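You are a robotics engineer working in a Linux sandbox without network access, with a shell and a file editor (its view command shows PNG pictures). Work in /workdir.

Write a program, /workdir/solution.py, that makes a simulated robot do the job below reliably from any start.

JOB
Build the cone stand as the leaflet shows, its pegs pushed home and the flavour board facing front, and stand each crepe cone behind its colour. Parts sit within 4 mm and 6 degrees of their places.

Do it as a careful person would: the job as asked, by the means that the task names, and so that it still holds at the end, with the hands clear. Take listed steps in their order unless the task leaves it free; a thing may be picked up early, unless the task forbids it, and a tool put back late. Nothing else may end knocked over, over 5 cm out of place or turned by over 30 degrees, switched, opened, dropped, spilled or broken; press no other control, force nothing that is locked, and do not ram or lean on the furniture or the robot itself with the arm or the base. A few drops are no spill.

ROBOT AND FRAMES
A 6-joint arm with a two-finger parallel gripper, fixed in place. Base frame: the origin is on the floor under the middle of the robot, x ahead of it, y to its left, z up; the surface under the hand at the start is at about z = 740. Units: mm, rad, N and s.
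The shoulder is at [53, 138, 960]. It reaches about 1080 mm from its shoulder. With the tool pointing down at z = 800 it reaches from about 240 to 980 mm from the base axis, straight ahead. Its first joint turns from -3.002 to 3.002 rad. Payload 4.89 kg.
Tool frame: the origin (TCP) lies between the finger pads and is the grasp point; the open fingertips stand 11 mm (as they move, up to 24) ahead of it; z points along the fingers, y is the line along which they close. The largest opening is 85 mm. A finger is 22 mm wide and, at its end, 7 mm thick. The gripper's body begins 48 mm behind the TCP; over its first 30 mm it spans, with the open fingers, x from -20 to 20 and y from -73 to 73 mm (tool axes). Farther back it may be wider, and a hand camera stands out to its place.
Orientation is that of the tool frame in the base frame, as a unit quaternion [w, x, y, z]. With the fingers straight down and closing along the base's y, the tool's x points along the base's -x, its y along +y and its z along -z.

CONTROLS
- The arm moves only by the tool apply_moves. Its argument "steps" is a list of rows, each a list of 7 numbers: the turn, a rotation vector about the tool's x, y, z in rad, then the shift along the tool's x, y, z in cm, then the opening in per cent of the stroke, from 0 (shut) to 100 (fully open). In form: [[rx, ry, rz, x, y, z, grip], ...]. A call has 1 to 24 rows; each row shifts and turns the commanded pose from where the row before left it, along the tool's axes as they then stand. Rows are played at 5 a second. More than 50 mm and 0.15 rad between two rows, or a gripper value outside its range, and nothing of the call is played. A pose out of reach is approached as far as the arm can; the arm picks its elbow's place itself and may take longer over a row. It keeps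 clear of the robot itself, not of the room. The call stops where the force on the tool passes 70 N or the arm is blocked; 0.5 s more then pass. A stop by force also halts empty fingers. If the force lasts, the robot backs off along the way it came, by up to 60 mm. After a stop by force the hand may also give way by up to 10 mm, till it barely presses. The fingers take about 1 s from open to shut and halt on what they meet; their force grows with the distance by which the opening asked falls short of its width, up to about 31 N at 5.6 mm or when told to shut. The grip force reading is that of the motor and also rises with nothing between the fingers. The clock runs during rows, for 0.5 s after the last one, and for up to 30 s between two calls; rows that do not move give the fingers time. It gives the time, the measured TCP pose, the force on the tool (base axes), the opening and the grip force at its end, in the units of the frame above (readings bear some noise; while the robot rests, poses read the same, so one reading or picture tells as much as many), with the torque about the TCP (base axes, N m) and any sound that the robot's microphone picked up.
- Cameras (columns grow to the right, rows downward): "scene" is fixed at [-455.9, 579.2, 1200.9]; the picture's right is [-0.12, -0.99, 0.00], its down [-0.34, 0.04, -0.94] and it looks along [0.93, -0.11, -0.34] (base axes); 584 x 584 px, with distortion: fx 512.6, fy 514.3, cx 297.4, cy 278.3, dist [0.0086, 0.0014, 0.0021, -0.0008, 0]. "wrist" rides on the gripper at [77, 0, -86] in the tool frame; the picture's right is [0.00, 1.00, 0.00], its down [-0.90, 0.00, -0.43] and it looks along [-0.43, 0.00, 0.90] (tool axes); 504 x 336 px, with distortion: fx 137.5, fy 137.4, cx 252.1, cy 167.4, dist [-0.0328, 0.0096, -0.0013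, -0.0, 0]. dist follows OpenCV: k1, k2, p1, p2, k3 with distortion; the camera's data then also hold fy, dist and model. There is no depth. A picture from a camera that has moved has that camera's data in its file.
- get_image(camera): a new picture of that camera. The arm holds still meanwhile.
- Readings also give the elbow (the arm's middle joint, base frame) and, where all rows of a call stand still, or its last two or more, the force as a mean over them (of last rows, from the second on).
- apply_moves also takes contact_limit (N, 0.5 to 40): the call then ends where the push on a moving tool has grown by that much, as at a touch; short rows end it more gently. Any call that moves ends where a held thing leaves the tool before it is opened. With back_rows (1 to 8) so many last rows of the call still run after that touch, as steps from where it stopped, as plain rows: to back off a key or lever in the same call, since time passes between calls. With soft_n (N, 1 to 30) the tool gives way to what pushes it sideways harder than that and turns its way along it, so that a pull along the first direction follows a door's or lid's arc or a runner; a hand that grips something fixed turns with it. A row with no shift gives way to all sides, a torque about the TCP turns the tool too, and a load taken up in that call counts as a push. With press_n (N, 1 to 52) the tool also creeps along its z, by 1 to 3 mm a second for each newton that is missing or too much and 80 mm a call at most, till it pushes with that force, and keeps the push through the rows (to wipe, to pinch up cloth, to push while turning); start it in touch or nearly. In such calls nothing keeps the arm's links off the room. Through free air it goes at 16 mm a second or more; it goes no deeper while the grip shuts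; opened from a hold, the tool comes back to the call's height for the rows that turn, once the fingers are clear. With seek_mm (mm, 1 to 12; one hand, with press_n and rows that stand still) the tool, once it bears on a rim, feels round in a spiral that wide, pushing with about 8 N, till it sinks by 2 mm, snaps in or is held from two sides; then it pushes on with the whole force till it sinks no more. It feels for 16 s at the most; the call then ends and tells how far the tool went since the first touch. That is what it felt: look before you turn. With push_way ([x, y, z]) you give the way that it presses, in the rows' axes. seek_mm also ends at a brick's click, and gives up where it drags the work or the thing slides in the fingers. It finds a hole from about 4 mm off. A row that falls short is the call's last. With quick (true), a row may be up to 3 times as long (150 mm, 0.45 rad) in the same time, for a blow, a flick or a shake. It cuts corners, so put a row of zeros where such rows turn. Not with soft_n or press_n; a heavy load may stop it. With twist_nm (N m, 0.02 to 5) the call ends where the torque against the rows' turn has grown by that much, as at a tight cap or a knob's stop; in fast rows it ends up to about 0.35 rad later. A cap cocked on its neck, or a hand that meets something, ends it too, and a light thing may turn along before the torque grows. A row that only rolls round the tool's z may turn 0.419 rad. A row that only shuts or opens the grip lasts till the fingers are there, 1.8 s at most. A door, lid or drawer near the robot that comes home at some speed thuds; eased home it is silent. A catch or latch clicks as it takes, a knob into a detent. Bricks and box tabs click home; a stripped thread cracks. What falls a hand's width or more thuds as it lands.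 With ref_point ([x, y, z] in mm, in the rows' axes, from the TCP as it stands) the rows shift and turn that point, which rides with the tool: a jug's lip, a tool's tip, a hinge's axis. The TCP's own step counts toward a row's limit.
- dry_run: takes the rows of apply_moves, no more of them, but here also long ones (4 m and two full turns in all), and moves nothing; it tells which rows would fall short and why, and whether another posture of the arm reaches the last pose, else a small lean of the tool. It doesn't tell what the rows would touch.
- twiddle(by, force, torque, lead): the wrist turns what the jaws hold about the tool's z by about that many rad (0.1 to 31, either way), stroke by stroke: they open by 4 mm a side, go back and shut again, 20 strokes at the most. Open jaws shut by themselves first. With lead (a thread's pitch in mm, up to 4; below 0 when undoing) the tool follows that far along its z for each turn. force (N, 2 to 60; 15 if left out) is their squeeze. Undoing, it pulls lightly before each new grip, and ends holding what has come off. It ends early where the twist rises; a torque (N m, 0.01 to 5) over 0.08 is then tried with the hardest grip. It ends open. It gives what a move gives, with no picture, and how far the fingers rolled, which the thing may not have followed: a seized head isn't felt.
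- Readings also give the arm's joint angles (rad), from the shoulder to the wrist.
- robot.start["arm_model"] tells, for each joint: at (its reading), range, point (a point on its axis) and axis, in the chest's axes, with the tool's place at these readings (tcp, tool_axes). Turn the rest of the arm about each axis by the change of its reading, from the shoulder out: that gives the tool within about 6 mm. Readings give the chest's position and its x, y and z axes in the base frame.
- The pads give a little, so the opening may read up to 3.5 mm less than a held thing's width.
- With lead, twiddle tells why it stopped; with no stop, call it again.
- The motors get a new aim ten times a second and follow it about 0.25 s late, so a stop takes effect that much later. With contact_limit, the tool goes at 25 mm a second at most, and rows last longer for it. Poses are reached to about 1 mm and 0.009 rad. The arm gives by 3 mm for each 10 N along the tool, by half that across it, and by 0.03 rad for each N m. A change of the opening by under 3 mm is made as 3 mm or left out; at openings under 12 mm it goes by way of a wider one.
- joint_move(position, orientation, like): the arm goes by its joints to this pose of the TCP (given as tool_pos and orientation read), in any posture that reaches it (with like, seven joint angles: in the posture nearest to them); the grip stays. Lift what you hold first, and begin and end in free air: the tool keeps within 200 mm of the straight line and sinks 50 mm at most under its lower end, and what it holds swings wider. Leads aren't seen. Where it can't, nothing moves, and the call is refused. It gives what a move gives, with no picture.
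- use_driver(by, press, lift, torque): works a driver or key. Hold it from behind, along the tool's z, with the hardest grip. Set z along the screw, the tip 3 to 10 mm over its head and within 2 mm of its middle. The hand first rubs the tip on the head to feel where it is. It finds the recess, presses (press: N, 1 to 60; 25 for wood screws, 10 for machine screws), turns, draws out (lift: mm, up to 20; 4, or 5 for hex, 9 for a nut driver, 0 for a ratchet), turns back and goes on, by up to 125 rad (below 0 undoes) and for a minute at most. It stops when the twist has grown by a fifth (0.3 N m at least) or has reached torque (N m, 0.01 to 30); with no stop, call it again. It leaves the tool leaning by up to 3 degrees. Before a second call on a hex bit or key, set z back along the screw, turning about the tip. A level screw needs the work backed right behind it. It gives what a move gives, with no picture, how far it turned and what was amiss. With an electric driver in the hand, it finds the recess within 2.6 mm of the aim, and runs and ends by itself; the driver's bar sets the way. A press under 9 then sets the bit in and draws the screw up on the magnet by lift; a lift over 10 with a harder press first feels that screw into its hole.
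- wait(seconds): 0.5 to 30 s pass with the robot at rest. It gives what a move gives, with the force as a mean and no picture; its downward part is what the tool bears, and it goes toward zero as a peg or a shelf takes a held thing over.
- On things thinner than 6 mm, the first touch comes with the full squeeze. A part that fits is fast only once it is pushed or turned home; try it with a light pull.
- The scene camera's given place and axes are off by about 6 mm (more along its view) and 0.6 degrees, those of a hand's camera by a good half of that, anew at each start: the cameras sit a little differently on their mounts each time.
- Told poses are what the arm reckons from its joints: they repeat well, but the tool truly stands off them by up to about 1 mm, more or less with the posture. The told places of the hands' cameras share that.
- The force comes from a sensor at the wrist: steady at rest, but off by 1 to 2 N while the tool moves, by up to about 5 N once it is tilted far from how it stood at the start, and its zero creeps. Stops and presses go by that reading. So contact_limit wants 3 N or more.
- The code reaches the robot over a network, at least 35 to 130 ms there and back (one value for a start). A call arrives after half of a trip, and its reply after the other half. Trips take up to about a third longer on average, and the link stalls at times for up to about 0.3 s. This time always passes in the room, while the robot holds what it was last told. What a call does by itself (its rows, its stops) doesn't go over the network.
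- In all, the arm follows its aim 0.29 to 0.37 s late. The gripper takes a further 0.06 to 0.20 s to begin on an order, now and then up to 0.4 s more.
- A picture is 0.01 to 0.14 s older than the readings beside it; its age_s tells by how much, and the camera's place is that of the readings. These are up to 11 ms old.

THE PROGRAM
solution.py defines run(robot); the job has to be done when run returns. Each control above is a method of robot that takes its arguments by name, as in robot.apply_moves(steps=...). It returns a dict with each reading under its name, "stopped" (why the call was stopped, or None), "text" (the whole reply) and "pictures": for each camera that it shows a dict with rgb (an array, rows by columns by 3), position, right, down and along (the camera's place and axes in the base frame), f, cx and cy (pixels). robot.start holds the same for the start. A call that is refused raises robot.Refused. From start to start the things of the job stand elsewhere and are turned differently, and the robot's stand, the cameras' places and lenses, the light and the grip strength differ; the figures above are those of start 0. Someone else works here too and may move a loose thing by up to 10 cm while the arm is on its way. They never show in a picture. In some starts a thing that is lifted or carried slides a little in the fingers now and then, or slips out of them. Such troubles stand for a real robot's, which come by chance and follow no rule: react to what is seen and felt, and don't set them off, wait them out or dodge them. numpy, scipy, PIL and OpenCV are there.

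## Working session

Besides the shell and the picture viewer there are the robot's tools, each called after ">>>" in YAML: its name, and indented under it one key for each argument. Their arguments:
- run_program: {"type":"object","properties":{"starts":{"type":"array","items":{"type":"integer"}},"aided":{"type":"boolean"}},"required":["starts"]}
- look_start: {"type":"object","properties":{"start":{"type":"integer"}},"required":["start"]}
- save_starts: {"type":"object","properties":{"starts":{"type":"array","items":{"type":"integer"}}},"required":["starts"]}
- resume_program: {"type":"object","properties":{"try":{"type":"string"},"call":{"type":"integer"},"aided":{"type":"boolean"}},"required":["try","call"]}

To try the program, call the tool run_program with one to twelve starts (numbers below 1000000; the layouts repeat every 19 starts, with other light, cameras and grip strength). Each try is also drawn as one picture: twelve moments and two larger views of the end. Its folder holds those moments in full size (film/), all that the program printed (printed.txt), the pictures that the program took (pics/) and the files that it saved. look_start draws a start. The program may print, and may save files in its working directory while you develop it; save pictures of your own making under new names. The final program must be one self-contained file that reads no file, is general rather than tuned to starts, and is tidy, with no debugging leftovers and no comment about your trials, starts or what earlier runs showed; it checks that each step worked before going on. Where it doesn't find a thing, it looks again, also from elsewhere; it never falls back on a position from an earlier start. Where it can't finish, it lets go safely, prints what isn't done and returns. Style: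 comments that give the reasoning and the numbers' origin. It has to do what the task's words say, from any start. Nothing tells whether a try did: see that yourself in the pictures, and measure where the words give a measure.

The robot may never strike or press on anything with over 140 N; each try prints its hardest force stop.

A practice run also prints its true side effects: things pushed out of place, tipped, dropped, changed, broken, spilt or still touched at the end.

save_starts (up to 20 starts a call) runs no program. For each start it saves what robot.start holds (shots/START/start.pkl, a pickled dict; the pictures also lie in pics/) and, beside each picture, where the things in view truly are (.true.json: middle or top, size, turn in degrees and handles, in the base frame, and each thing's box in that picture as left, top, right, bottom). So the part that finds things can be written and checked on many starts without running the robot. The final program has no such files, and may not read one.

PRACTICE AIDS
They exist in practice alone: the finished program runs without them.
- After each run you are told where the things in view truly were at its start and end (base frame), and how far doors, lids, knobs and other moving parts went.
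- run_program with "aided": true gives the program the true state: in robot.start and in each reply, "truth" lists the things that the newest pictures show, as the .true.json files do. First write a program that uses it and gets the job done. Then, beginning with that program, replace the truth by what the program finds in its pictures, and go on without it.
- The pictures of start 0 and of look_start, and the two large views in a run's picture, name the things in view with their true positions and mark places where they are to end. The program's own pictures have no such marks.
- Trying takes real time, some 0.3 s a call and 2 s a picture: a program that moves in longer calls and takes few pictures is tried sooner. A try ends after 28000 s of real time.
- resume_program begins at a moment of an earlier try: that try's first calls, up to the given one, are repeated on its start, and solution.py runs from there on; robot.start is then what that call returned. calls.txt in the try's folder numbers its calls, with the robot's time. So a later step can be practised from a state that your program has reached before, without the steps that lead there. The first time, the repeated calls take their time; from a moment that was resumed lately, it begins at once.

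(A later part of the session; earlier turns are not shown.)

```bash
CONE_SINKS = 76.5  # the cone is as wide as its hole this far over its tip
TENON_FACE = CHEEK_X + 4.5
LEAN = .2 * X  # of the board as it is put in: the hand has no room in front of the shelf otherwise

# The leaflet's steps: a kind of part and its seat, which is a pose in the plinth's frame.
STEPS = ([("cheek", level((x, CHEEK_Y, FOOT))) for x in (CHEEK_X, -CHEEK_X)]
         + [("shelf", level((0, y, top - SHELF_THICK))) for y, top in zip(ROW_Y, SHELF_TOP)]
         + [("peg", level((0, y, top), yaw) @ pose((TENON_FACE - PEG_HEAD[0]) * X))
            for y, top in zip(ROW_Y, SHELF_TOP) for yaw in BOTH_WAYS]
         + [("board", level((0, BOARD_Y, FOOT)))]
         + [("cone", level((x, ROW_Y[row], SHELF_TOP[row] - CONE_SINKS)))
            for row in (1, 0) for x in (0, -HOLE_PITCH, HOLE_PITCH)])


# --------------------------------------------------------------------------------- planning

class Planner(Scene):
    """Chooses grips, and stops on the way for parts that must be turned over first."""
    # Gaps for the hand's boxes and the wrist: those that are wished for, and the least. The
    # boxes of the slanting links have empty corners.
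    WISHED = np.array([4, 6, 7, 7, 10, 15, 15, 15, 30])
    LEAST = np.array([0, -1, -2.5, -2.5, -1, 0, 0, 0, 0])
    REGRIP = 70.  # the cost of putting a part down and taking it anew

    def hindrance(self, tool, grip, opening, rise, points):
        """A cost for gripping or letting go at this tool pose: more, the closer things stand,
        the more the hand is tilted, and the nearer its last joint is to its limit."""
        arm = self.arm
        if tool[2, 2] > -.55 or not all(arm.can_reach(shifted(tool, z * UP)) for z in (0, rise)):
            return np.inf
        gaps = self.gaps(tool, grip.width, opening, points)
        if (gaps < self.LEAST).any():
            return np.inf
        return (((self.WISHED - gaps).clip(0) ** 2 / self.WISHED).sum() + 15 * (1 + tool[2, 2])
                + 4 * max(0., abs(arm.posture(tool)[1]) - 2.5))

    def easiest(self, thing, at, grip, points, taking=False, tool=None):
        """Of the poses that are alike to this one, the least hindered for a grip, with its cost.
        The tool's pose in the part's frame is that of the grip unless it is given."""
        poses = thing.alike(at)
        costs = [self.hindrance(m @ (grip.tool if tool is None else tool), grip,
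                                grip.opening if taking else grip.width + 6,
                                LIFTS[thing.name] if taking else 100, points) for m in poses]
        return min(costs), poses[np.argmin(costs)]

    def at_seat(self, thing, seat, grip, points, tool=None):
        """The cost of letting go at the seat, and the best of the seats that are alike."""
        offset = pose(13.5 * UP, LEAN) if thing.name == "board" else np.eye(4)
        if not grip.final:
            return np.inf, seat
        cost, at = self.easiest(thing, self.plinth.at @ seat @ offset, grip, points, tool=tool)
        return cost, inv(self.plinth.at) @ at @ inv(offset)

    def free_places(self, thing):
        """Two roomy places on the table, well within reach and near the part, and the map."""
        ground = self.ground
        room = ground.room(self.without(thing))
        merit = (np.minimum(room, 150) - abs(norm(ground.grid[..., :2], 2) - 560) / 4
                 - norm(ground.grid - thing.middle, 2) / 15 - 999 * (room < 30))
        places = []
        for _ in range(2):
            places.append(ground.grid[np.unravel_index(merit.argmax(), merit.shape)])
            merit[norm(ground.grid - places[-1], 2) < 120] = -np.inf
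        return places, room

    def stops(self, thing):
        """Poses in which the part may be put down; the fingers may keep it 1.5 mm too high."""
        places, room = self.free_places(thing)
        stops = [at @ rest for place in places for at in turned(level(place + 1.5 * UP), 8)
                 for rest in RESTS[thing.name]]
        stops = [at for at in stops if room[self.ground.cells(thing.copy(at).skin)].min() > 12]
        if thing.name == "cone":
            stops += [at for at in self.holes if not self.is_taken(thing.copy(at), thing)][-3:]
        return stops

    def detours(self, thing, seat, points):
        """The stops, each with the least cost from there to the seat by up to three more grips,
        and for each grip the least cost that is left once the part is held with it."""
        grips, stops = GRIPS[thing.name], self.stops(thing)
        own = np.array([grip.cost for grip in grips])
        direct = np.array([self.at_seat(thing, seat, grip, points)[0] for grip in grips])
        there = np.zeros((len(stops), len(grips)))
        for i, at in enumerate(stops):
            near = points[norm(points - at[:3, 3], 1) < 480]
            there[i] = [self.easiest(thing, at, grip, near, True)[0] for grip in grips]
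        left = direct
        for _ in range(3):
            further = self.REGRIP + (there + own + left).min(1)
            left = np.minimum(direct, (there + further[:, None]).min(0, initial=np.inf))
        return list(zip(further, stops)), left

    def plan(self, thing, seat):
        """The best grip for a loose part. Also notes the stops that may be needed with it."""
        points, grips = self.obstacles(thing), GRIPS[thing.name]
        self.layovers = []

        def cheapest(left):
            best = (np.inf, None, None)
            for i in np.argsort([grip.cost for grip in grips], kind="stable"):
                if grips[i].cost < best[0]:
                    cost, at = self.easiest(thing, thing.at, grips[i], points, True)
                    cost += grips[i].cost
                    if cost < best[0]:
                        best = min(best, (cost + left(i), at, grips[i]), key=lambda b: b[0])
            return best

        cost, at, grip = cheapest(lambda i: self.at_seat(thing, seat, grips[i], points)[0])
        if cost > self.REGRIP:
            self.layovers, left = self.detours(thing, seat, points)
            cost, at, grip = cheapest(lambda i: left[i])
        trace("plan", thing.name, cost, grip and grip.cost, grip and (at @ grip.tool)[2, :3], len(self.layovers))
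        if not grip:
            raise Trouble(f"no grip on the {thing.name} is within reach")
        thing.at = at
        return grip

    def destination(self, seat):
        """Where the held part goes next, as it now sits in the fingers: the seat and None, or
        None and a stop."""
        thing, tool, points = self.held, inv(self.hold), self.obstacles()
        cost, seat = self.at_seat(thing, seat, self.grip, points, tool)
        if cost == np.inf and not self.layovers:
            self.layovers = self.detours(thing, seat, points)[0]
        best = (cost, seat, None)
        for further, stop in self.layovers:
            cost, at = self.easiest(thing, stop, self.grip, points, tool=tool)
            best = min(best, (further + cost, None, at), key=lambda b: b[0])
        return best[1:] if best[0] < np.inf else (None, self.as_it_hangs())

    def as_it_hangs(self):
        """A pose on the bare table for the held part, without turning it."""
        thing = self.held.copy(self.arm.at @ self.hold)
        lowest = min(thing.skin[:, 2].min(), put(self.arm.at, hand_points(85))[:, 2].min())
        return shifted(thing.at, self.free_places(thing)[0][0] - (*thing.middle[:2], lowest))
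E
git mv 2>/dev/null; rm src/e_job.py; cat > src/f_job.py <<'E'


# -------------------------------------------------------------------------------------- job

def slanted(end, rise):
    """Turns a long part about one of its ends so that the other one rises by so much."""
    return pose(end, rise / 2 / (end @ end) * np.cross(UP, end)) @ pose(-end)


class Job(Planner):
    """Takes the parts and puts them in their seats."""
    ATTEMPTS = 12  # for one step; each regrip and each search after a drop counts as one

    # ---------------------------------------------------------------------------- taking

    def choose(self, name, seat):
        """The loose part for this seat: one that has fallen, else the nearest."""
        for thing in self.loose:
            if not thing.known:
                self.search(thing)
        parts = [t for t in self.loose if t.name == name]
        unread = [t for t in parts if name in ("board", "cone") and not t.colour
                  and self.upright(t)]
        if unread:
            views = self.look_around(np.mean([t.place for t in unread], 0), 300, 130)
            for thing in unread:
                self.spot(thing, views)
            if name == "board":
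                self.read_board(unread[0], views)
            else:
                self.read_cones(unread, views)
            trace("colours", *[t.colour for t in unread])
            if not unread[0].colour:
                unread[0].known = False
                raise Trouble(f"the colours of the {name} could not be read")
        if name == "cone":
            board = next(t for t in self.built if t.name == "board")
            parts = [t for t in parts
                     if t.colour == board.colour[round(seat[0, 3] / HOLE_PITCH) + 1]]
        if not parts:
            self.survey()
            raise Trouble(f"a {name} is missing")
        return min(parts, key=lambda t: (self.upright(t),
                                         norm(t.place - (self.plinth.at @ seat)[:3, 3])))

    def approach(self, thing, seat):
        """Comes down over the part in two stages, measuring it at each, till it is seen to stay
        where it is. Returns the grip, and the way back from it that clears the part."""
        for _ in range(5):
            grip = self.plan(thing, seat)
            self.arm.opening = grip.opening
            skin = put(inv(grip.tool), thing.shape.skin)
            back = pose((skin[abs(skin[:, 0]) < 20, 2].min() - 8 - tip_reach(grip.opening)) * UP)
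            # Right over the board the camera would see only its edge.
            aside = -40 * thing.at[:3, 1] * (thing.name == "board" and grip.width < 10)
            for height, slack in ((70, 8), (0, 3)):
                before = thing.at @ grip.tool
                view = self.look_from(shifted(before @ back, height * UP + aside))
                if not self.spot(thing, [view]):
                    thing.known = False
                    raise Trouble(f"the {thing.name} is no longer where it was")
                if norm(put(thing.at @ grip.tool, X * 30) - put(before, X * 30)) > slack:
                    break
            else:
                return grip, back
        raise Trouble(f"the {thing.name} could not be measured")

    def take(self, thing, seat):
        arm = self.arm
        grip, back = self.approach(thing, seat)
        tool = thing.at @ grip.tool
        thing.known = False  # till it is held, as the fingers may upset it
        arm.move(tool @ back, step=20)
        if not arm.go(tool, step=5, contact_limit=6):
            if norm((arm.at - tool)[:3, 3]) > 3:
                raise Trouble(f"the fingers met something on their way to the {thing.name}")
            arm.by(pose(2 * UP))  # off the table: the fingertips advance as they shut
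        # A crepe is soft: 3 mm under its width the pads hold it with a few newtons.
        width = arm.grip(grip.width - 3 if thing.name == "cone" else 0)
        trace("gripped", width, arm.reading["gripper_force"], arm.force)
        if abs(width - grip.width) > 2.5:
            raise Trouble(f"the fingers missed the {thing.name}")
        self.loose.remove(thing)
        self.held, self.grip, self.hold = thing, grip, inv(arm.at) @ thing.at
        self.square()
        thing.known, thing.sunk, arm.least_width = True, 0., grip.width - 2.6
        arm.move(shifted(arm.aim, min(LIFTS[thing.name], 80) * UP), step=10)
        trace("lifted", arm.width, arm.force)
        self.see_held(self.look())

    def release(self, known):
        """Books the held part as loose, at the pose in which it left the fingers."""
        thing, self.held, self.arm.least_width = self.held, None, -np.inf
        thing.at, thing.known = self.arm.at @ self.hold, known
        self.loose.append(thing)

    def let_go(self, known=True):
        self.release(known)
        self.arm.grip(self.grip.width + 6)
        self.arm.move(self.arm.aim @ pose(-45 * UP), step=8)

    def set_down(self, at):
        """Puts the held part down for the time being. It is looked at anew before it is used."""
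        self.travel(self.arm.pulled_in(shifted(at @ inv(self.hold), 25 * UP))
                    if lean_of(at) > .1 or self.held.name != "cone"
                    else shifted(at @ inv(self.hold), 90 * UP))
        self.see_held(self.look())
        self.arm.move(shifted(at @ inv(self.hold), self.arm.aim[2, 3] * UP
                              - (at @ inv(self.hold))[2, 3] * UP), step=10)
        if self.bring(shifted(at, 8 * UP), step=5, contact_limit=3):
            self.poke(shifted(at, -4 * UP * (self.held.name != "cone")), 3)
        self.arm.by(pose(self.arm.force.clip(0, 3) * UP / 3))
        self.let_go(known=False)

    # --------------------------------------------------------------------------- placing

    def tool_for(self, seat, offset=(0, 0, 0)):
        """The tool pose that puts the held part at the seat, plus an offset in the stand's axes."""
        return self.plinth.at @ pose(offset) @ seat @ inv(self.hold)

    def miss(self, seat):
        """How far the held part stands from its seat, in the stand's axes."""
        return (inv(self.plinth.at) @ self.arm.at @ self.hold - seat)[:3, 3]

    def hover(self, seat, offset):
        """Brings the held part near its seat, and measures both till neither changes."""
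        for extra in (40, 0, 0, 0, 0):
            goal = self.tool_for(seat, offset + extra * UP)
            if goal[2, 2] > -.5:
                raise Trouble(f"the {self.held.name} has swung in the fingers")
            view = self.look_from(goal)
            self.see_held(view)
            if not self.see_stand([view]):
                self.see_stand(self.look_around(self.plinth.place, 440))
            elif not extra and norm((self.tool_for(seat, offset) - goal)[:3, 3]) < 1.5:
                return
        raise Trouble(f"the {self.held.name} could not be lined up")

    def bring(self, at, **options):
        """Moves the held part to this pose."""
        return self.arm.by(at @ inv(self.arm.at @ self.hold), **options)

    def poke(self, at, limit=4):
        """Moves the held part slowly to this pose, and tells whether it met nothing."""
        arm = self.arm  # trace
        torque, z = arm.torque, arm.at[2, 3]  # trace
        free = self.bring(at, step=1.5, contact_limit=limit)
        trace("poke", free, arm.at[2, 3] - z, arm.force, arm.torque - torque)
        return free

    def expect(self, seat, slack=4):
        """Checks that the held part has come to rest at its seat."""
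        trace("after", self.miss(seat), self.arm.force, self.arm.torque)
        if norm(self.miss(seat)) > slack:
            self.arm.by(pose(35 * UP), step=4)
            raise Trouble(f"the {self.held.name} did not go home")

    def near_end(self, end):
        """Of the held part's two ends, the one toward the camera."""
        return max(end, -end, key=lambda e: put(self.hold, e)[0])

    def dip(self, start, end, by):
        """Centres the held part's lower end at its start pose, and lowers it from there."""
        arm = self.arm
        arm.move(shifted(start @ inv(self.hold), 6 * UP), step=10)
        arm.centre(put(self.hold, end), put(start, end))
        trace("centred", put(inv(start) @ arm.at @ self.hold, end) - end, turn_of(inv(start) @ arm.at @ self.hold))
        return self.poke(shifted(arm.at @ self.hold, by))

    def find_groove(self, seat, lean, end, across, line_up):
        """Dips one corner of a plate into its groove, 4.5 mm short of the groove's end. The
        groove is 1.2 mm wider than the plate, so tries 0.8 mm apart can't step over it.
        Returns the pose in which the plate's foot is level with the rim."""
        for i, side in enumerate((0, .8, -.8, 1.6, -1.6, 2.4, -2.4)):
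            if i in (0, 1, 3, 5):
                line_up()
            rim = self.plinth.at @ seat @ pose(side * across + GROOVE_DEPTH * UP, lean)
            start = rim @ pose(5 * UP - 4.5 * end / norm(end)) @ slanted(end, 15)
            if self.dip(start, end, -(9.5 if norm(lean) else 12) * rim[:3, 2]):
                return rim
            self.arm.by(pose(12 * UP), step=4)
        raise Trouble(f"the {self.held.name} did not find its groove")

    def set_cheek(self, seat):
        """One corner first, then to that end of the groove, then level and down."""
        rim = self.find_groove(seat, 0 * X, 70 * Y, X,
                               lambda: self.hover(seat, (GROOVE_DEPTH + 14) * UP))
        self.bring(rim @ pose(.8 * Y - 7 * UP) @ slanted(70 * Y, 13), step=2)
        trace("wall", self.miss(seat), self.arm.force, self.arm.torque)
        self.poke(rim @ pose(1.2 * Y - 8 * UP), 6)
        self.poke(rim @ pose(-(GROOVE_DEPTH + 6) * UP), 8)
        self.expect(seat)

    def set_shelf(self, seat):
        """Onto one tenon after the other: the cheeks have play in their grooves, so the first
        one leans along when the second slot is brought over its tenon."""
        end = self.near_end(CHEEK_X * X)
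        firsts, seconds = [0, .7, -.7, 1.4, -1.4], [0, .7, -.7, 1.4, -1.4]
        while firsts and seconds:
            self.hover(seat, (TENON_HEIGHT + 14) * UP + 55 * np.sign(seat[1, 3]) * Y)
            top = self.plinth.at @ seat @ pose(TENON_HEIGHT * UP)
            second = top @ pose(seconds[0] * X)
            torque = self.arm.torque
            if not (self.dip(top @ pose((firsts[0], 0, 3)) @ slanted(end, 9), end, -8 * UP)
                    and self.unstrained(torque)):
                firsts.pop(0)
            elif not all(self.poke(second @ at) and self.unstrained(torque)
                         for at in (pose(-5 * UP) @ slanted(end, 8), pose(-7 * UP))):
                seconds.pop(0)
            else:
                self.poke(top @ pose(-(TENON_HEIGHT + 5) * UP), 8)
                return self.expect(seat)
            self.arm.by(pose(14 * UP), step=4)
        raise Trouble("the shelf did not find its tenons")

    def unstrained(self, torque):
        """A part that is blocked far from the pads turns in them, at about 0.2 N m, before the
        force stops the move."""
        return abs((self.arm.torque - torque) @ self.arm.at[:3, 1]) < .12

    def set_peg(self, seat):
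        """Feels for the shelf with the peg, and slides it along the shelf till it binds. Its
        shank is 21 mm long, so it starts 25 mm out."""
        arm, out = self.arm, seat[:3, 0]
        self.hover(seat, 27 * out + 14 * UP)
        if self.poke(self.plinth.at @ pose(25 * out - 8 * UP) @ seat, 3):
            arm.by(pose(self.plinth.at[:3, :3] @ (8 * out)), step=4)
            raise Trouble("the peg did not meet the shelf")
        height = self.miss(seat)[2]
        trace("height", height)
        self.hold = self.hold @ pose(-height * UP)
        arm.centre(PADS[:3, 3], put(self.tool_for(seat, 25 * out + .5 * UP), PADS[:3, 3]))
        # The stand begins to slide at about 6 N.
        self.poke(self.plinth.at @ pose(-1 * out + .5 * UP) @ seat, 4)
        trace("pushed", self.miss(seat))
        if self.miss(seat) @ out > 19:
            arm.by(pose(self.plinth.at[:3, :3] @ (12 * out)), step=3)
            raise Trouble("the peg did not enter its hole")

    def set_board(self, seat):
        """Leaning, the board goes 4.5 mm into its groove, where it stands by itself."""
        def line_up():
            # Seen edge-on, the board's height in the fingers is unsure by 5 mm. So it is felt,
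            # on the strip of the plinth in front of the groove.
            self.hover(seat, (GROOVE_DEPTH + 14) * UP - 20 * Y)
            strip = self.plinth.at @ seat @ pose(GROOVE_DEPTH * UP - 5.5 * Y, LEAN)
            self.bring(shifted(strip, 12 * UP), step=6)
            if self.poke(shifted(strip, -12 * UP)):
                raise Trouble("the board did not meet the plinth")
            error = self.miss(seat)[2] - GROOVE_DEPTH - 4 * LEAN[0]
            trace("felt", error)
            self.hold = self.hold @ pose(-error * UP)
            self.arm.by(pose(11 * UP), step=4)

        end = self.near_end(90 * X)
        rim = self.find_groove(seat @ pose(-.45 * Y), LEAN, end, Y, line_up)
        self.bring(rim @ pose(end / 150 - 4.5 * UP) @ slanted(end, 13), step=2)
        trace("wall", self.miss(seat), self.arm.force, self.arm.torque)
        self.poke(rim @ pose(end / 110 - 4.5 * UP), 6)
        trace("in", self.miss(seat), self.arm.force, self.arm.torque)

    def set_cone(self, seat):
        """The tip has 16 mm to spare all round, and the cone centres itself as it sinks."""
        self.hover(seat, (CONE_SINKS + 12) * UP)
        self.arm.move(self.tool_for(seat, 25 * UP), step=8, contact_limit=3)
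        self.see_held(self.look())
        self.poke(self.plinth.at @ seat, 3)
        self.expect(seat, 7)

    # ------------------------------------------------------------- pressing and checking

    def flat_hand(self, seat):
        """A function that gives the pose of the hand at a seat, with its fingertips at a point
        of the seat's frame and closing along its x, the way round that suits the last joint."""
        def tool(tips, width=0, yaw=QUARTER):
            return self.plinth.at @ seat @ Grip(0, width, tips, yaw).tool

        if abs(self.arm.posture(tool(0 * X))[1]) < 2.6:
            return tool
        return lambda tips, width=0: tool(tips, width, -QUARTER)

    def press_peg(self, peg, seat):
        """The stand is too light to take the push, so the fingers pinch the peg's head against
        the tenon. They pass over the shank, and follow the middle of what is between them.
        The peg is home when their opening is that of head and tenon together."""
        arm, tool, home = self.arm, self.flat_hand(seat), PEG_HEAD[1] - PEG_HEAD[0] + 9
        proud = max((inv(self.plinth.at @ seat) @ peg.at)[0, 3], 0)

        def pinch(proud):
            return tool((PEG_HEAD[1] + (proud - home) / 2, 0, 9.5), home)

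        arm.opening = home + proud + 14
        self.see_stand([self.look_from(shifted(pinch(proud), 25 * UP))])
        arm.move(shifted(pinch(proud), 15 * UP), step=10)
        arm.move(pinch(proud), step=3, contact_limit=6)
        for left in np.linspace(proud, 0, int(proud / 3.5) + 2):
            arm.opening = home + left
            arm.move(pinch(left), rest=2)
        width = arm.grip(0)
        trace("pinched", proud, width, arm.reading["gripper_force"], arm.force)
        arm.grip(width + 10)
        arm.move(shifted(arm.aim, 30 * UP), step=10)
        return abs(width - home) < 2.5

    def press_board(self, board, seat):
        """With shut fingers, pushes the board upright so that it sinks, and presses on both of
        its ends to feel their height. An end that rides on the rim is pushed off it."""
        arm, tool, top = self.arm, self.flat_hand(seat), BOARD_HEIGHT

        def nudge(start, end):
            self.travel(tool((*start, top + 30)))
            arm.move(tool((*start, top + 3)), step=5, contact_limit=4)
            arm.go(tool((*end, top + 3)), step=2, contact_limit=4)
            arm.move(tool((*np.add(start, end) / 2, top + 30)), step=8)

        def height(x):
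            arm.move(tool((x, -9, top + 30)), step=15)
            if arm.go(tool((x, -9, top + 8)), step=5, contact_limit=4):
                arm.go(tool((x, -9, top - 4)), step=2, contact_limit=6)
            felt = (arm.at - tool((x, -9, top)))[2, 3]
            arm.move(tool((x, -9, top + 30)), step=10)
            return felt

        arm.opening = 0.
        self.see_stand([self.look_from(tool((0, -36, top + 60)))])
        # A finger is 22 mm wide, and the two are 14 mm thick together.
        nudge((0, -36), (0, -16.5))
        for _ in range(2):
            left, right = height(-60), height(60)
            trace("board top", left, right)
            if abs(left - right) < 5:
                break
            side = np.sign(right - left)
            trace("BOARD HIGH", left, right)
            nudge((side * 110, -9), (side * 96.5, -9))
        return max(abs(left), abs(right)) < 2.5

    def sits(self, thing, seat, views=None):
        """Whether the part is seen in its seat."""
        if not views:
            views = [self.look_from(shifted(self.arm.aim, 15 * UP))]
            self.see_stand(views)
        trial = thing.copy(self.plinth.at @ seat)
        score = fit([trial], views, self.without(thing), (3, 3, 3, .03, .03, .03),
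                    frame=level(trial.middle))
        shift, turn = trial.offset(self.plinth.at @ seat)
        trace("sits", score, shift, turn)
        return score > SEEN and norm(shift) < 4.5 and turn < .08

    def nearly_seated(self, thing, seat):
        """Whether a loose part lies so near its seat that at most a push is lacking."""
        shift, turn = thing.offset(self.plinth.at @ seat)
        middle, slack, slant = {"peg": ((8.5, 0, 0), (11, 2.5, 3), .15),
                                "board": ((0, -4, 7), (6, 8, 10), .3)}.get(thing.name, (0, 3, .08))
        return turn < slant and all(abs(shift @ (self.plinth.at @ seat)[:3, :3] - middle) < slack)

    def unbuild(self, thing):
        trace("UNBUILD", thing.name)
        self.built.remove(thing)
        self.loose.append(thing)
        thing.known = False

    def review(self):
        """Looks the stand over, and takes back steps whose parts have been upset. Only those of
        the kind that came last can be: the others are held by what came after them."""
        exposed = [t for t in self.built
                   if t.name == self.built[-1].name and t.name in ("cheek", "shelf", "cone")]
        if exposed:
            views = self.look_around(self.plinth.place, 400)
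            self.see_stand(views)
            for thing in exposed:
                if not self.sits(thing, STEPS[thing.step][1], views):
                    self.unbuild(thing)

    # ----------------------------------------------------------------------------- steps

    def open_steps(self):
        return sorted(set(range(len(STEPS))) - {thing.step for thing in self.built})

    def attempt(self, step):
        """Brings a part to this step's seat, or to a stop on its way there."""
        name, seat = STEPS[step]
        thing = self.held or self.choose(name, seat)
        if self.held or not self.nearly_seated(thing, seat):
            if not self.held:
                self.take(thing, seat)
            seat, stop = self.destination(seat)
            if seat is None:
                return self.set_down(stop)
            getattr(self, "set_" + name)(seat)
            self.let_go()
        elif name not in ("peg", "board"):
            self.arm.aim = self.arm.at
        self.loose.remove(thing)
        self.built.append(thing)
        thing.step, done = step, False
        try:
            done = getattr(self, "press_" + name, self.sits)(thing, seat)
        finally:
            if done:
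                thing.at = self.plinth.at @ seat
            else:
                self.unbuild(thing)

    def recover(self, trouble):
        """Gets the hand clear after a failed attempt."""
        arm = self.arm
        if isinstance(trouble, Dropped) and self.held:
            self.release(known=False)
        if not self.held:
            arm.grip(min(arm.width + 8, 85))
            arm.go(arm.pulled_in(shifted(arm.aim @ pose(-30 * UP), 60 * UP)), step=15)

    def build(self):
        """Works through the open steps, and looks the stand over after a drop and at the end."""
        self.survey()
        attempts, reviews, trouble = [0] * len(STEPS), 0, None
        while self.open_steps():
            step = self.open_steps()[0]
            attempts[step] += 1
            if attempts[step] > self.ATTEMPTS:
                raise Trouble(f"the {STEPS[step][0]} could not be put in its place")
            try:
                if trouble:
                    last, trouble = trouble, None
                    self.recover(last)
                    if isinstance(last, Dropped):
                        self.review()
                        step = self.open_steps()[0]
                self.attempt(step)
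                if not self.open_steps() and reviews < 2:
                    reviews += 1
                    self.review()
            except Trouble as error:
                trace("DROPPED" if isinstance(error, Dropped) else "TROUBLE", STEPS[step][0], error, self.arm.at[:3, 3])
                trouble = error

    def withdraw(self):
        """Puts down what is still held, and takes the hand back to where it began."""
        try:
            if self.held:
                holes = [at for at in self.holes if self.held.name == "cone"
                         and not self.is_taken(self.held.copy(at))]
                self.set_down(self.easiest(self.held, holes[0], self.grip, self.obstacles(),
                                           tool=inv(self.hold))[1] if holes else self.as_it_hangs())
            self.travel(tool_pose(self.arm.robot.start))
        except Trouble as trouble:
            self.recover(trouble)


def run(robot):
    job = Job(robot)
    try:
        job.build()
    except Trouble as trouble:
        print(f"Stopped, as {trouble}.")
    job.withdraw()
    lacking = [STEPS[step][0] for step in job.open_steps()]
    print(f"Not in place: {', '.join(lacking)}." if lacking else "The stand is built and filled.")
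E
python3 - <<'E'
def sub(f,a,b):
    s=open(f).read(); assert s.count(a)==1,(f,a,s.count(a)); open(f,'w').write(s.replace(a,b))
G='src/a_geometry.py'; V='src/b_vision.py'; A='src/c_arm.py'; S='src/d_scene.py'
sub(G,'from scipy.spatial.transform','from scipy.spatial import KDTree\nfrom scipy.spatial.distance import cdist\nfrom scipy.spatial.transform')
sub(V,'''MATERIALS = {"plinth": "walnut", "cheek": "wood", "shelf": "wood", "peg": "blue", "tray": "white"}''','''MATERIALS = {"plinth": "walnut", "cheek": "wood", "shelf": "wood", "peg": "blue",
             "rack": "wood", "holder": "wood", "tray": "white"}''')
sub(A,'''        self.opening = 85.
''','''        self.opening = 85.
        self.least_width = -np.inf  # if the fingers are closer than this, their part is gone
        self.random = np.random.default_rng(0)  # so that a repeated look is from elsewhere
''')
sub(A,'''            self.reading = self.robot.apply_moves(steps=steps, **options)
            if self.reading["stopped"]:
                self.aim = self.at  # after a stop the robot goes on from where it stands
                if "left the tool" in self.reading["stopped"]:
                    raise Dropped("the part slipped out of the fingers")
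                return False
''','''            try:
                self.reading = self.robot.apply_moves(steps=steps, **options)
            except self.robot.Refused as refusal:
                self.aim = self.at
                raise Trouble(f"a move was refused ({refusal})") from refusal
            gone = "left the tool" in (self.reading["stopped"] or "") or self.width < self.least_width
            if gone or self.reading["stopped"]:
                self.aim = self.at  # after a stop the robot goes on from where it stands
                if gone:
                    raise Dropped("the part slipped out of the fingers")
                return False
''')
sub(S,"thing, play = self.held, self.grip.play","thing, play = self.held, PLAY[self.held.name]")
s=open('src/e_plan.py').read(); a=s.index('# How far a part may turn out'); b=s.index('# How far a part rises'); play=s[a:b]
open('src/e_plan.py','w').write(s[:a]+s[b:]); sub(S,'SEEN, SURE = .55, .75\n','SEEN, SURE = .55, .75\n'+play)
sub('src/e_plan.py','''    def hindrance(self''','''    def __init__(self, robot):
        super().__init__(robot)
        self.layovers = []  # stops for the part in hand, each with the cost from there on

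    def hindrance(self''')
H='dev/hook.py'
s=open(H).read()
s=s.replace("Job.survey, Job.do, Job.__init__","Job.survey, Job.attempt, Job.__init__").replace("Job.__init__, Job.survey, Job.do,","Job.__init__, Job.survey, Job.attempt,")
s=s.replace("""def do(self, name, *a):
    checkpoint(self, name); return _do(self, name, *a)""","""def do(self, step):
    checkpoint(self, STEPS[step][0]); return _do(self, step)""")
a=s.index('def search(self'); b=s.index('Job.__init__, Job.survey, Job.attempt, Job.search =')
s=s[:a]+'''def search(self, thing):
    trace('searching', thing.name, thing.middle); _search(self, thing)
    T = [t for t in LOG['views'][-1][2] or [] if thing.name in t['name'] and (thing.name != 'cone' or 'crepe' in t['name'])]
    if T: t = min(T, key=lambda t: norm(thing.middle - t['centre'])); trace('found', thing.middle, thing.at[2, :3], 'truth', t['centre'], t['tilt'])
'''+s[b:]
s=s.replace("""    if not STATE: _survey(self, *a)""","""    if not STATE or hasattr(self, '_again'): _survey(self, *a)
    self._again = 1""").replace("if k != 'arm'}","if k not in ('arm', '_again', 'ground', 'layovers')}, bare=job.ground and (job.ground.height, np.packbits(job.ground.bare))")
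s=s.replace("CALLS[0] = STATE['call']","CALLS[0] = STATE['call']; self.ground = ground_of(STATE)")
s=s.replace("def checkpoint(","""def ground_of(p):
    g = Ground.__new__(Ground); g.height = p['bare'][0]; g.bare = np.unpackbits(p['bare'][1]).reshape(600, 600); axis = (np.arange(600) - 299.5) * 5
    g.grid = np.stack(np.meshgrid(axis, axis, [g.height], indexing='ij'), -1)[:, :, 0]; return g
def checkpoint(""")
open(H,'w').write(s)
s=open('dev/lib.py').read().replace("'cone':CONE}","'cone':CONE,'rack':RACK,'holder':HOLDER,'tray':TRAY,'leaflet':LEAFLET}"); open('dev/lib.py','w').write(s)
E
./build.sh dev/hook.py; time python3 -c "
exec(open('/workdir/dev/lib.py').read())
print({k:len(v) for k,v in GRIPS.items()})"
```

```text
2161 solution.py
{'cheek': 74, 'shelf': 36, 'peg': 170, 'board': 468, 'cone': 51}
real	0m1.784s
user	0m1.562s
sys	0m0.115s
```

```bash
cd /workdir && ls -la . src dev old/015 && cat build.sh && wc -l src/*.py
```

```text
.:
total 156
drwxr-xr-x 10 agent agent   4096 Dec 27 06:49 .
drwxr-xr-x 22 root  root    4096 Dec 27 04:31 ..
-rwxr-xr-x  1 agent agent    206 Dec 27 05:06 build.sh
drwxr-xr-x  2 agent agent   4096 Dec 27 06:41 dev
drwxr-xr-x  3 agent agent   4096 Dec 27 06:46 old
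drwxr-xr-x  2 agent agent   4096 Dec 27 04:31 pics
drwxr-xr-x 30 agent agent   4096 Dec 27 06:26 runs
drwxr-xr-x 21 agent agent   4096 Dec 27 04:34 shots
-rw-r--r--  1 agent agent 106937 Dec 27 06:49 solution.py
drwxr-xr-x  2 agent agent   4096 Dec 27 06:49 src
drwxr-xr-x  3 agent agent   4096 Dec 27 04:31 start0
drwxr-xr-x  2 agent agent   4096 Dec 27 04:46 v

dev:
total 128
drwxr-xr-x  2 agent agent  4096 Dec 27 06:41 .
drwxr-xr-x 10 agent agent  4096 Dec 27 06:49 ..
-rw-r--r--  1 agent agent  6437 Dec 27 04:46 ba.py
-rw-r--r--  1 agent agent  1807 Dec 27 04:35 base.py
-rw-r--r--  1 agent agent  3465 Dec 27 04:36 ex1.py
-rw-r--r--  1 agent agent  4673 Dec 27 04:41 ex2.py
-rw-r--r--  1 agent agent  3044 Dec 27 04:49 ex3.py
-rw-r--r--  1 agent agent  2213 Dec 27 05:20 ex4.py
-rw-r--r--  1 agent agent  1464 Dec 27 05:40 ex5.py
-rw-r--r--  1 agent agent  5207 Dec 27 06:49 hook.py
-rw-r--r--  1 agent agent  2475 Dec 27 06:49 lib.py
-rw-r--r--  1 agent agent  3806 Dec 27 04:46 m1.py
-rw-r--r--  1 agent agent  1508 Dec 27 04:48 m2.py
-rw-r--r--  1 agent agent   715 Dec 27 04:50 m3.py
-rw-r--r--  1 agent agent  1731 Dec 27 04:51 m4.py
-rw-r--r--  1 agent agent  1498 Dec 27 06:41 m5.py
-rwxr-xr-x  1 agent agent   245 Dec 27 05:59 p.sh
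-rw-r--r--  1 agent agent   631 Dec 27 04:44 rect.py
-rw-r--r--  1 agent agent   316 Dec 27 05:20 res.py
-rw-r--r--  1 agent agent   142 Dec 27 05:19 show.py
-rw-r--r--  1 agent agent 12105 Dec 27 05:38 state.py
-rw-r--r--  1 agent agent  1548 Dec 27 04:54 t1.py
-rw-r--r--  1 agent agent   962 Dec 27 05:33 t2.py
-rw-r--r--  1 agent agent  1734 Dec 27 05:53 t3.py
-rw-r--r--  1 agent agent  1102 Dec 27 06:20 t4.py
-rw-r--r--  1 agent agent   648 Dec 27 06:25 t5.py
-rw-r--r--  1 agent agent   422 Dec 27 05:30 zoom.py

old/015:
total 92
drwxr-xr-x 2 agent agent  4096 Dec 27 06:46 .
drwxr-xr-x 3 agent agent  4096 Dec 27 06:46 ..
-rw-r--r-- 1 agent agent 13816 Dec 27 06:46 a_geometry.py
-rw-r--r-- 1 agent agent 18659 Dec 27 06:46 b_vision.py
-rw-r--r-- 1 agent agent  6480 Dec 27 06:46 c_arm.py
-rw-r--r-- 1 agent agent 14289 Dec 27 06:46 d_scene.py
-rw-r--r-- 1 agent agent 21188 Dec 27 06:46 e_job.py

src:
total 116
drwxr-xr-x  2 agent agent  4096 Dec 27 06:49 .
drwxr-xr-x 10 agent agent  4096 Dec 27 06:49 ..
-rw-r--r--  1 agent agent 15853 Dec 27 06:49 a_geometry.py
-rw-r--r--  1 agent agent 24834 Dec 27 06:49 b_vision.py
-rw-r--r--  1 agent agent  7319 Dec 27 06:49 c_arm.py
-rw-r--r--  1 agent agent 20128 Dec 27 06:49 d_scene.py
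-rw-r--r--  1 agent agent 11313 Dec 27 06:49 e_plan.py
-rw-r--r--  1 agent agent 22283 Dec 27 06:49 f_job.py
#!/bin/sh
# build.sh [dev files...]: concatenates the sources into solution.py
cd /workdir && cat src/*.py "$@" > solution.py && python3 -m py_compile solution.py && rm -rf __pycache__ && wc -l solution.py
   386 src/a_geometry.py
   490 src/b_vision.py
   160 src/c_arm.py
   383 src/d_scene.py
   199 src/e_plan.py
   459 src/f_job.py
  2077 total
```

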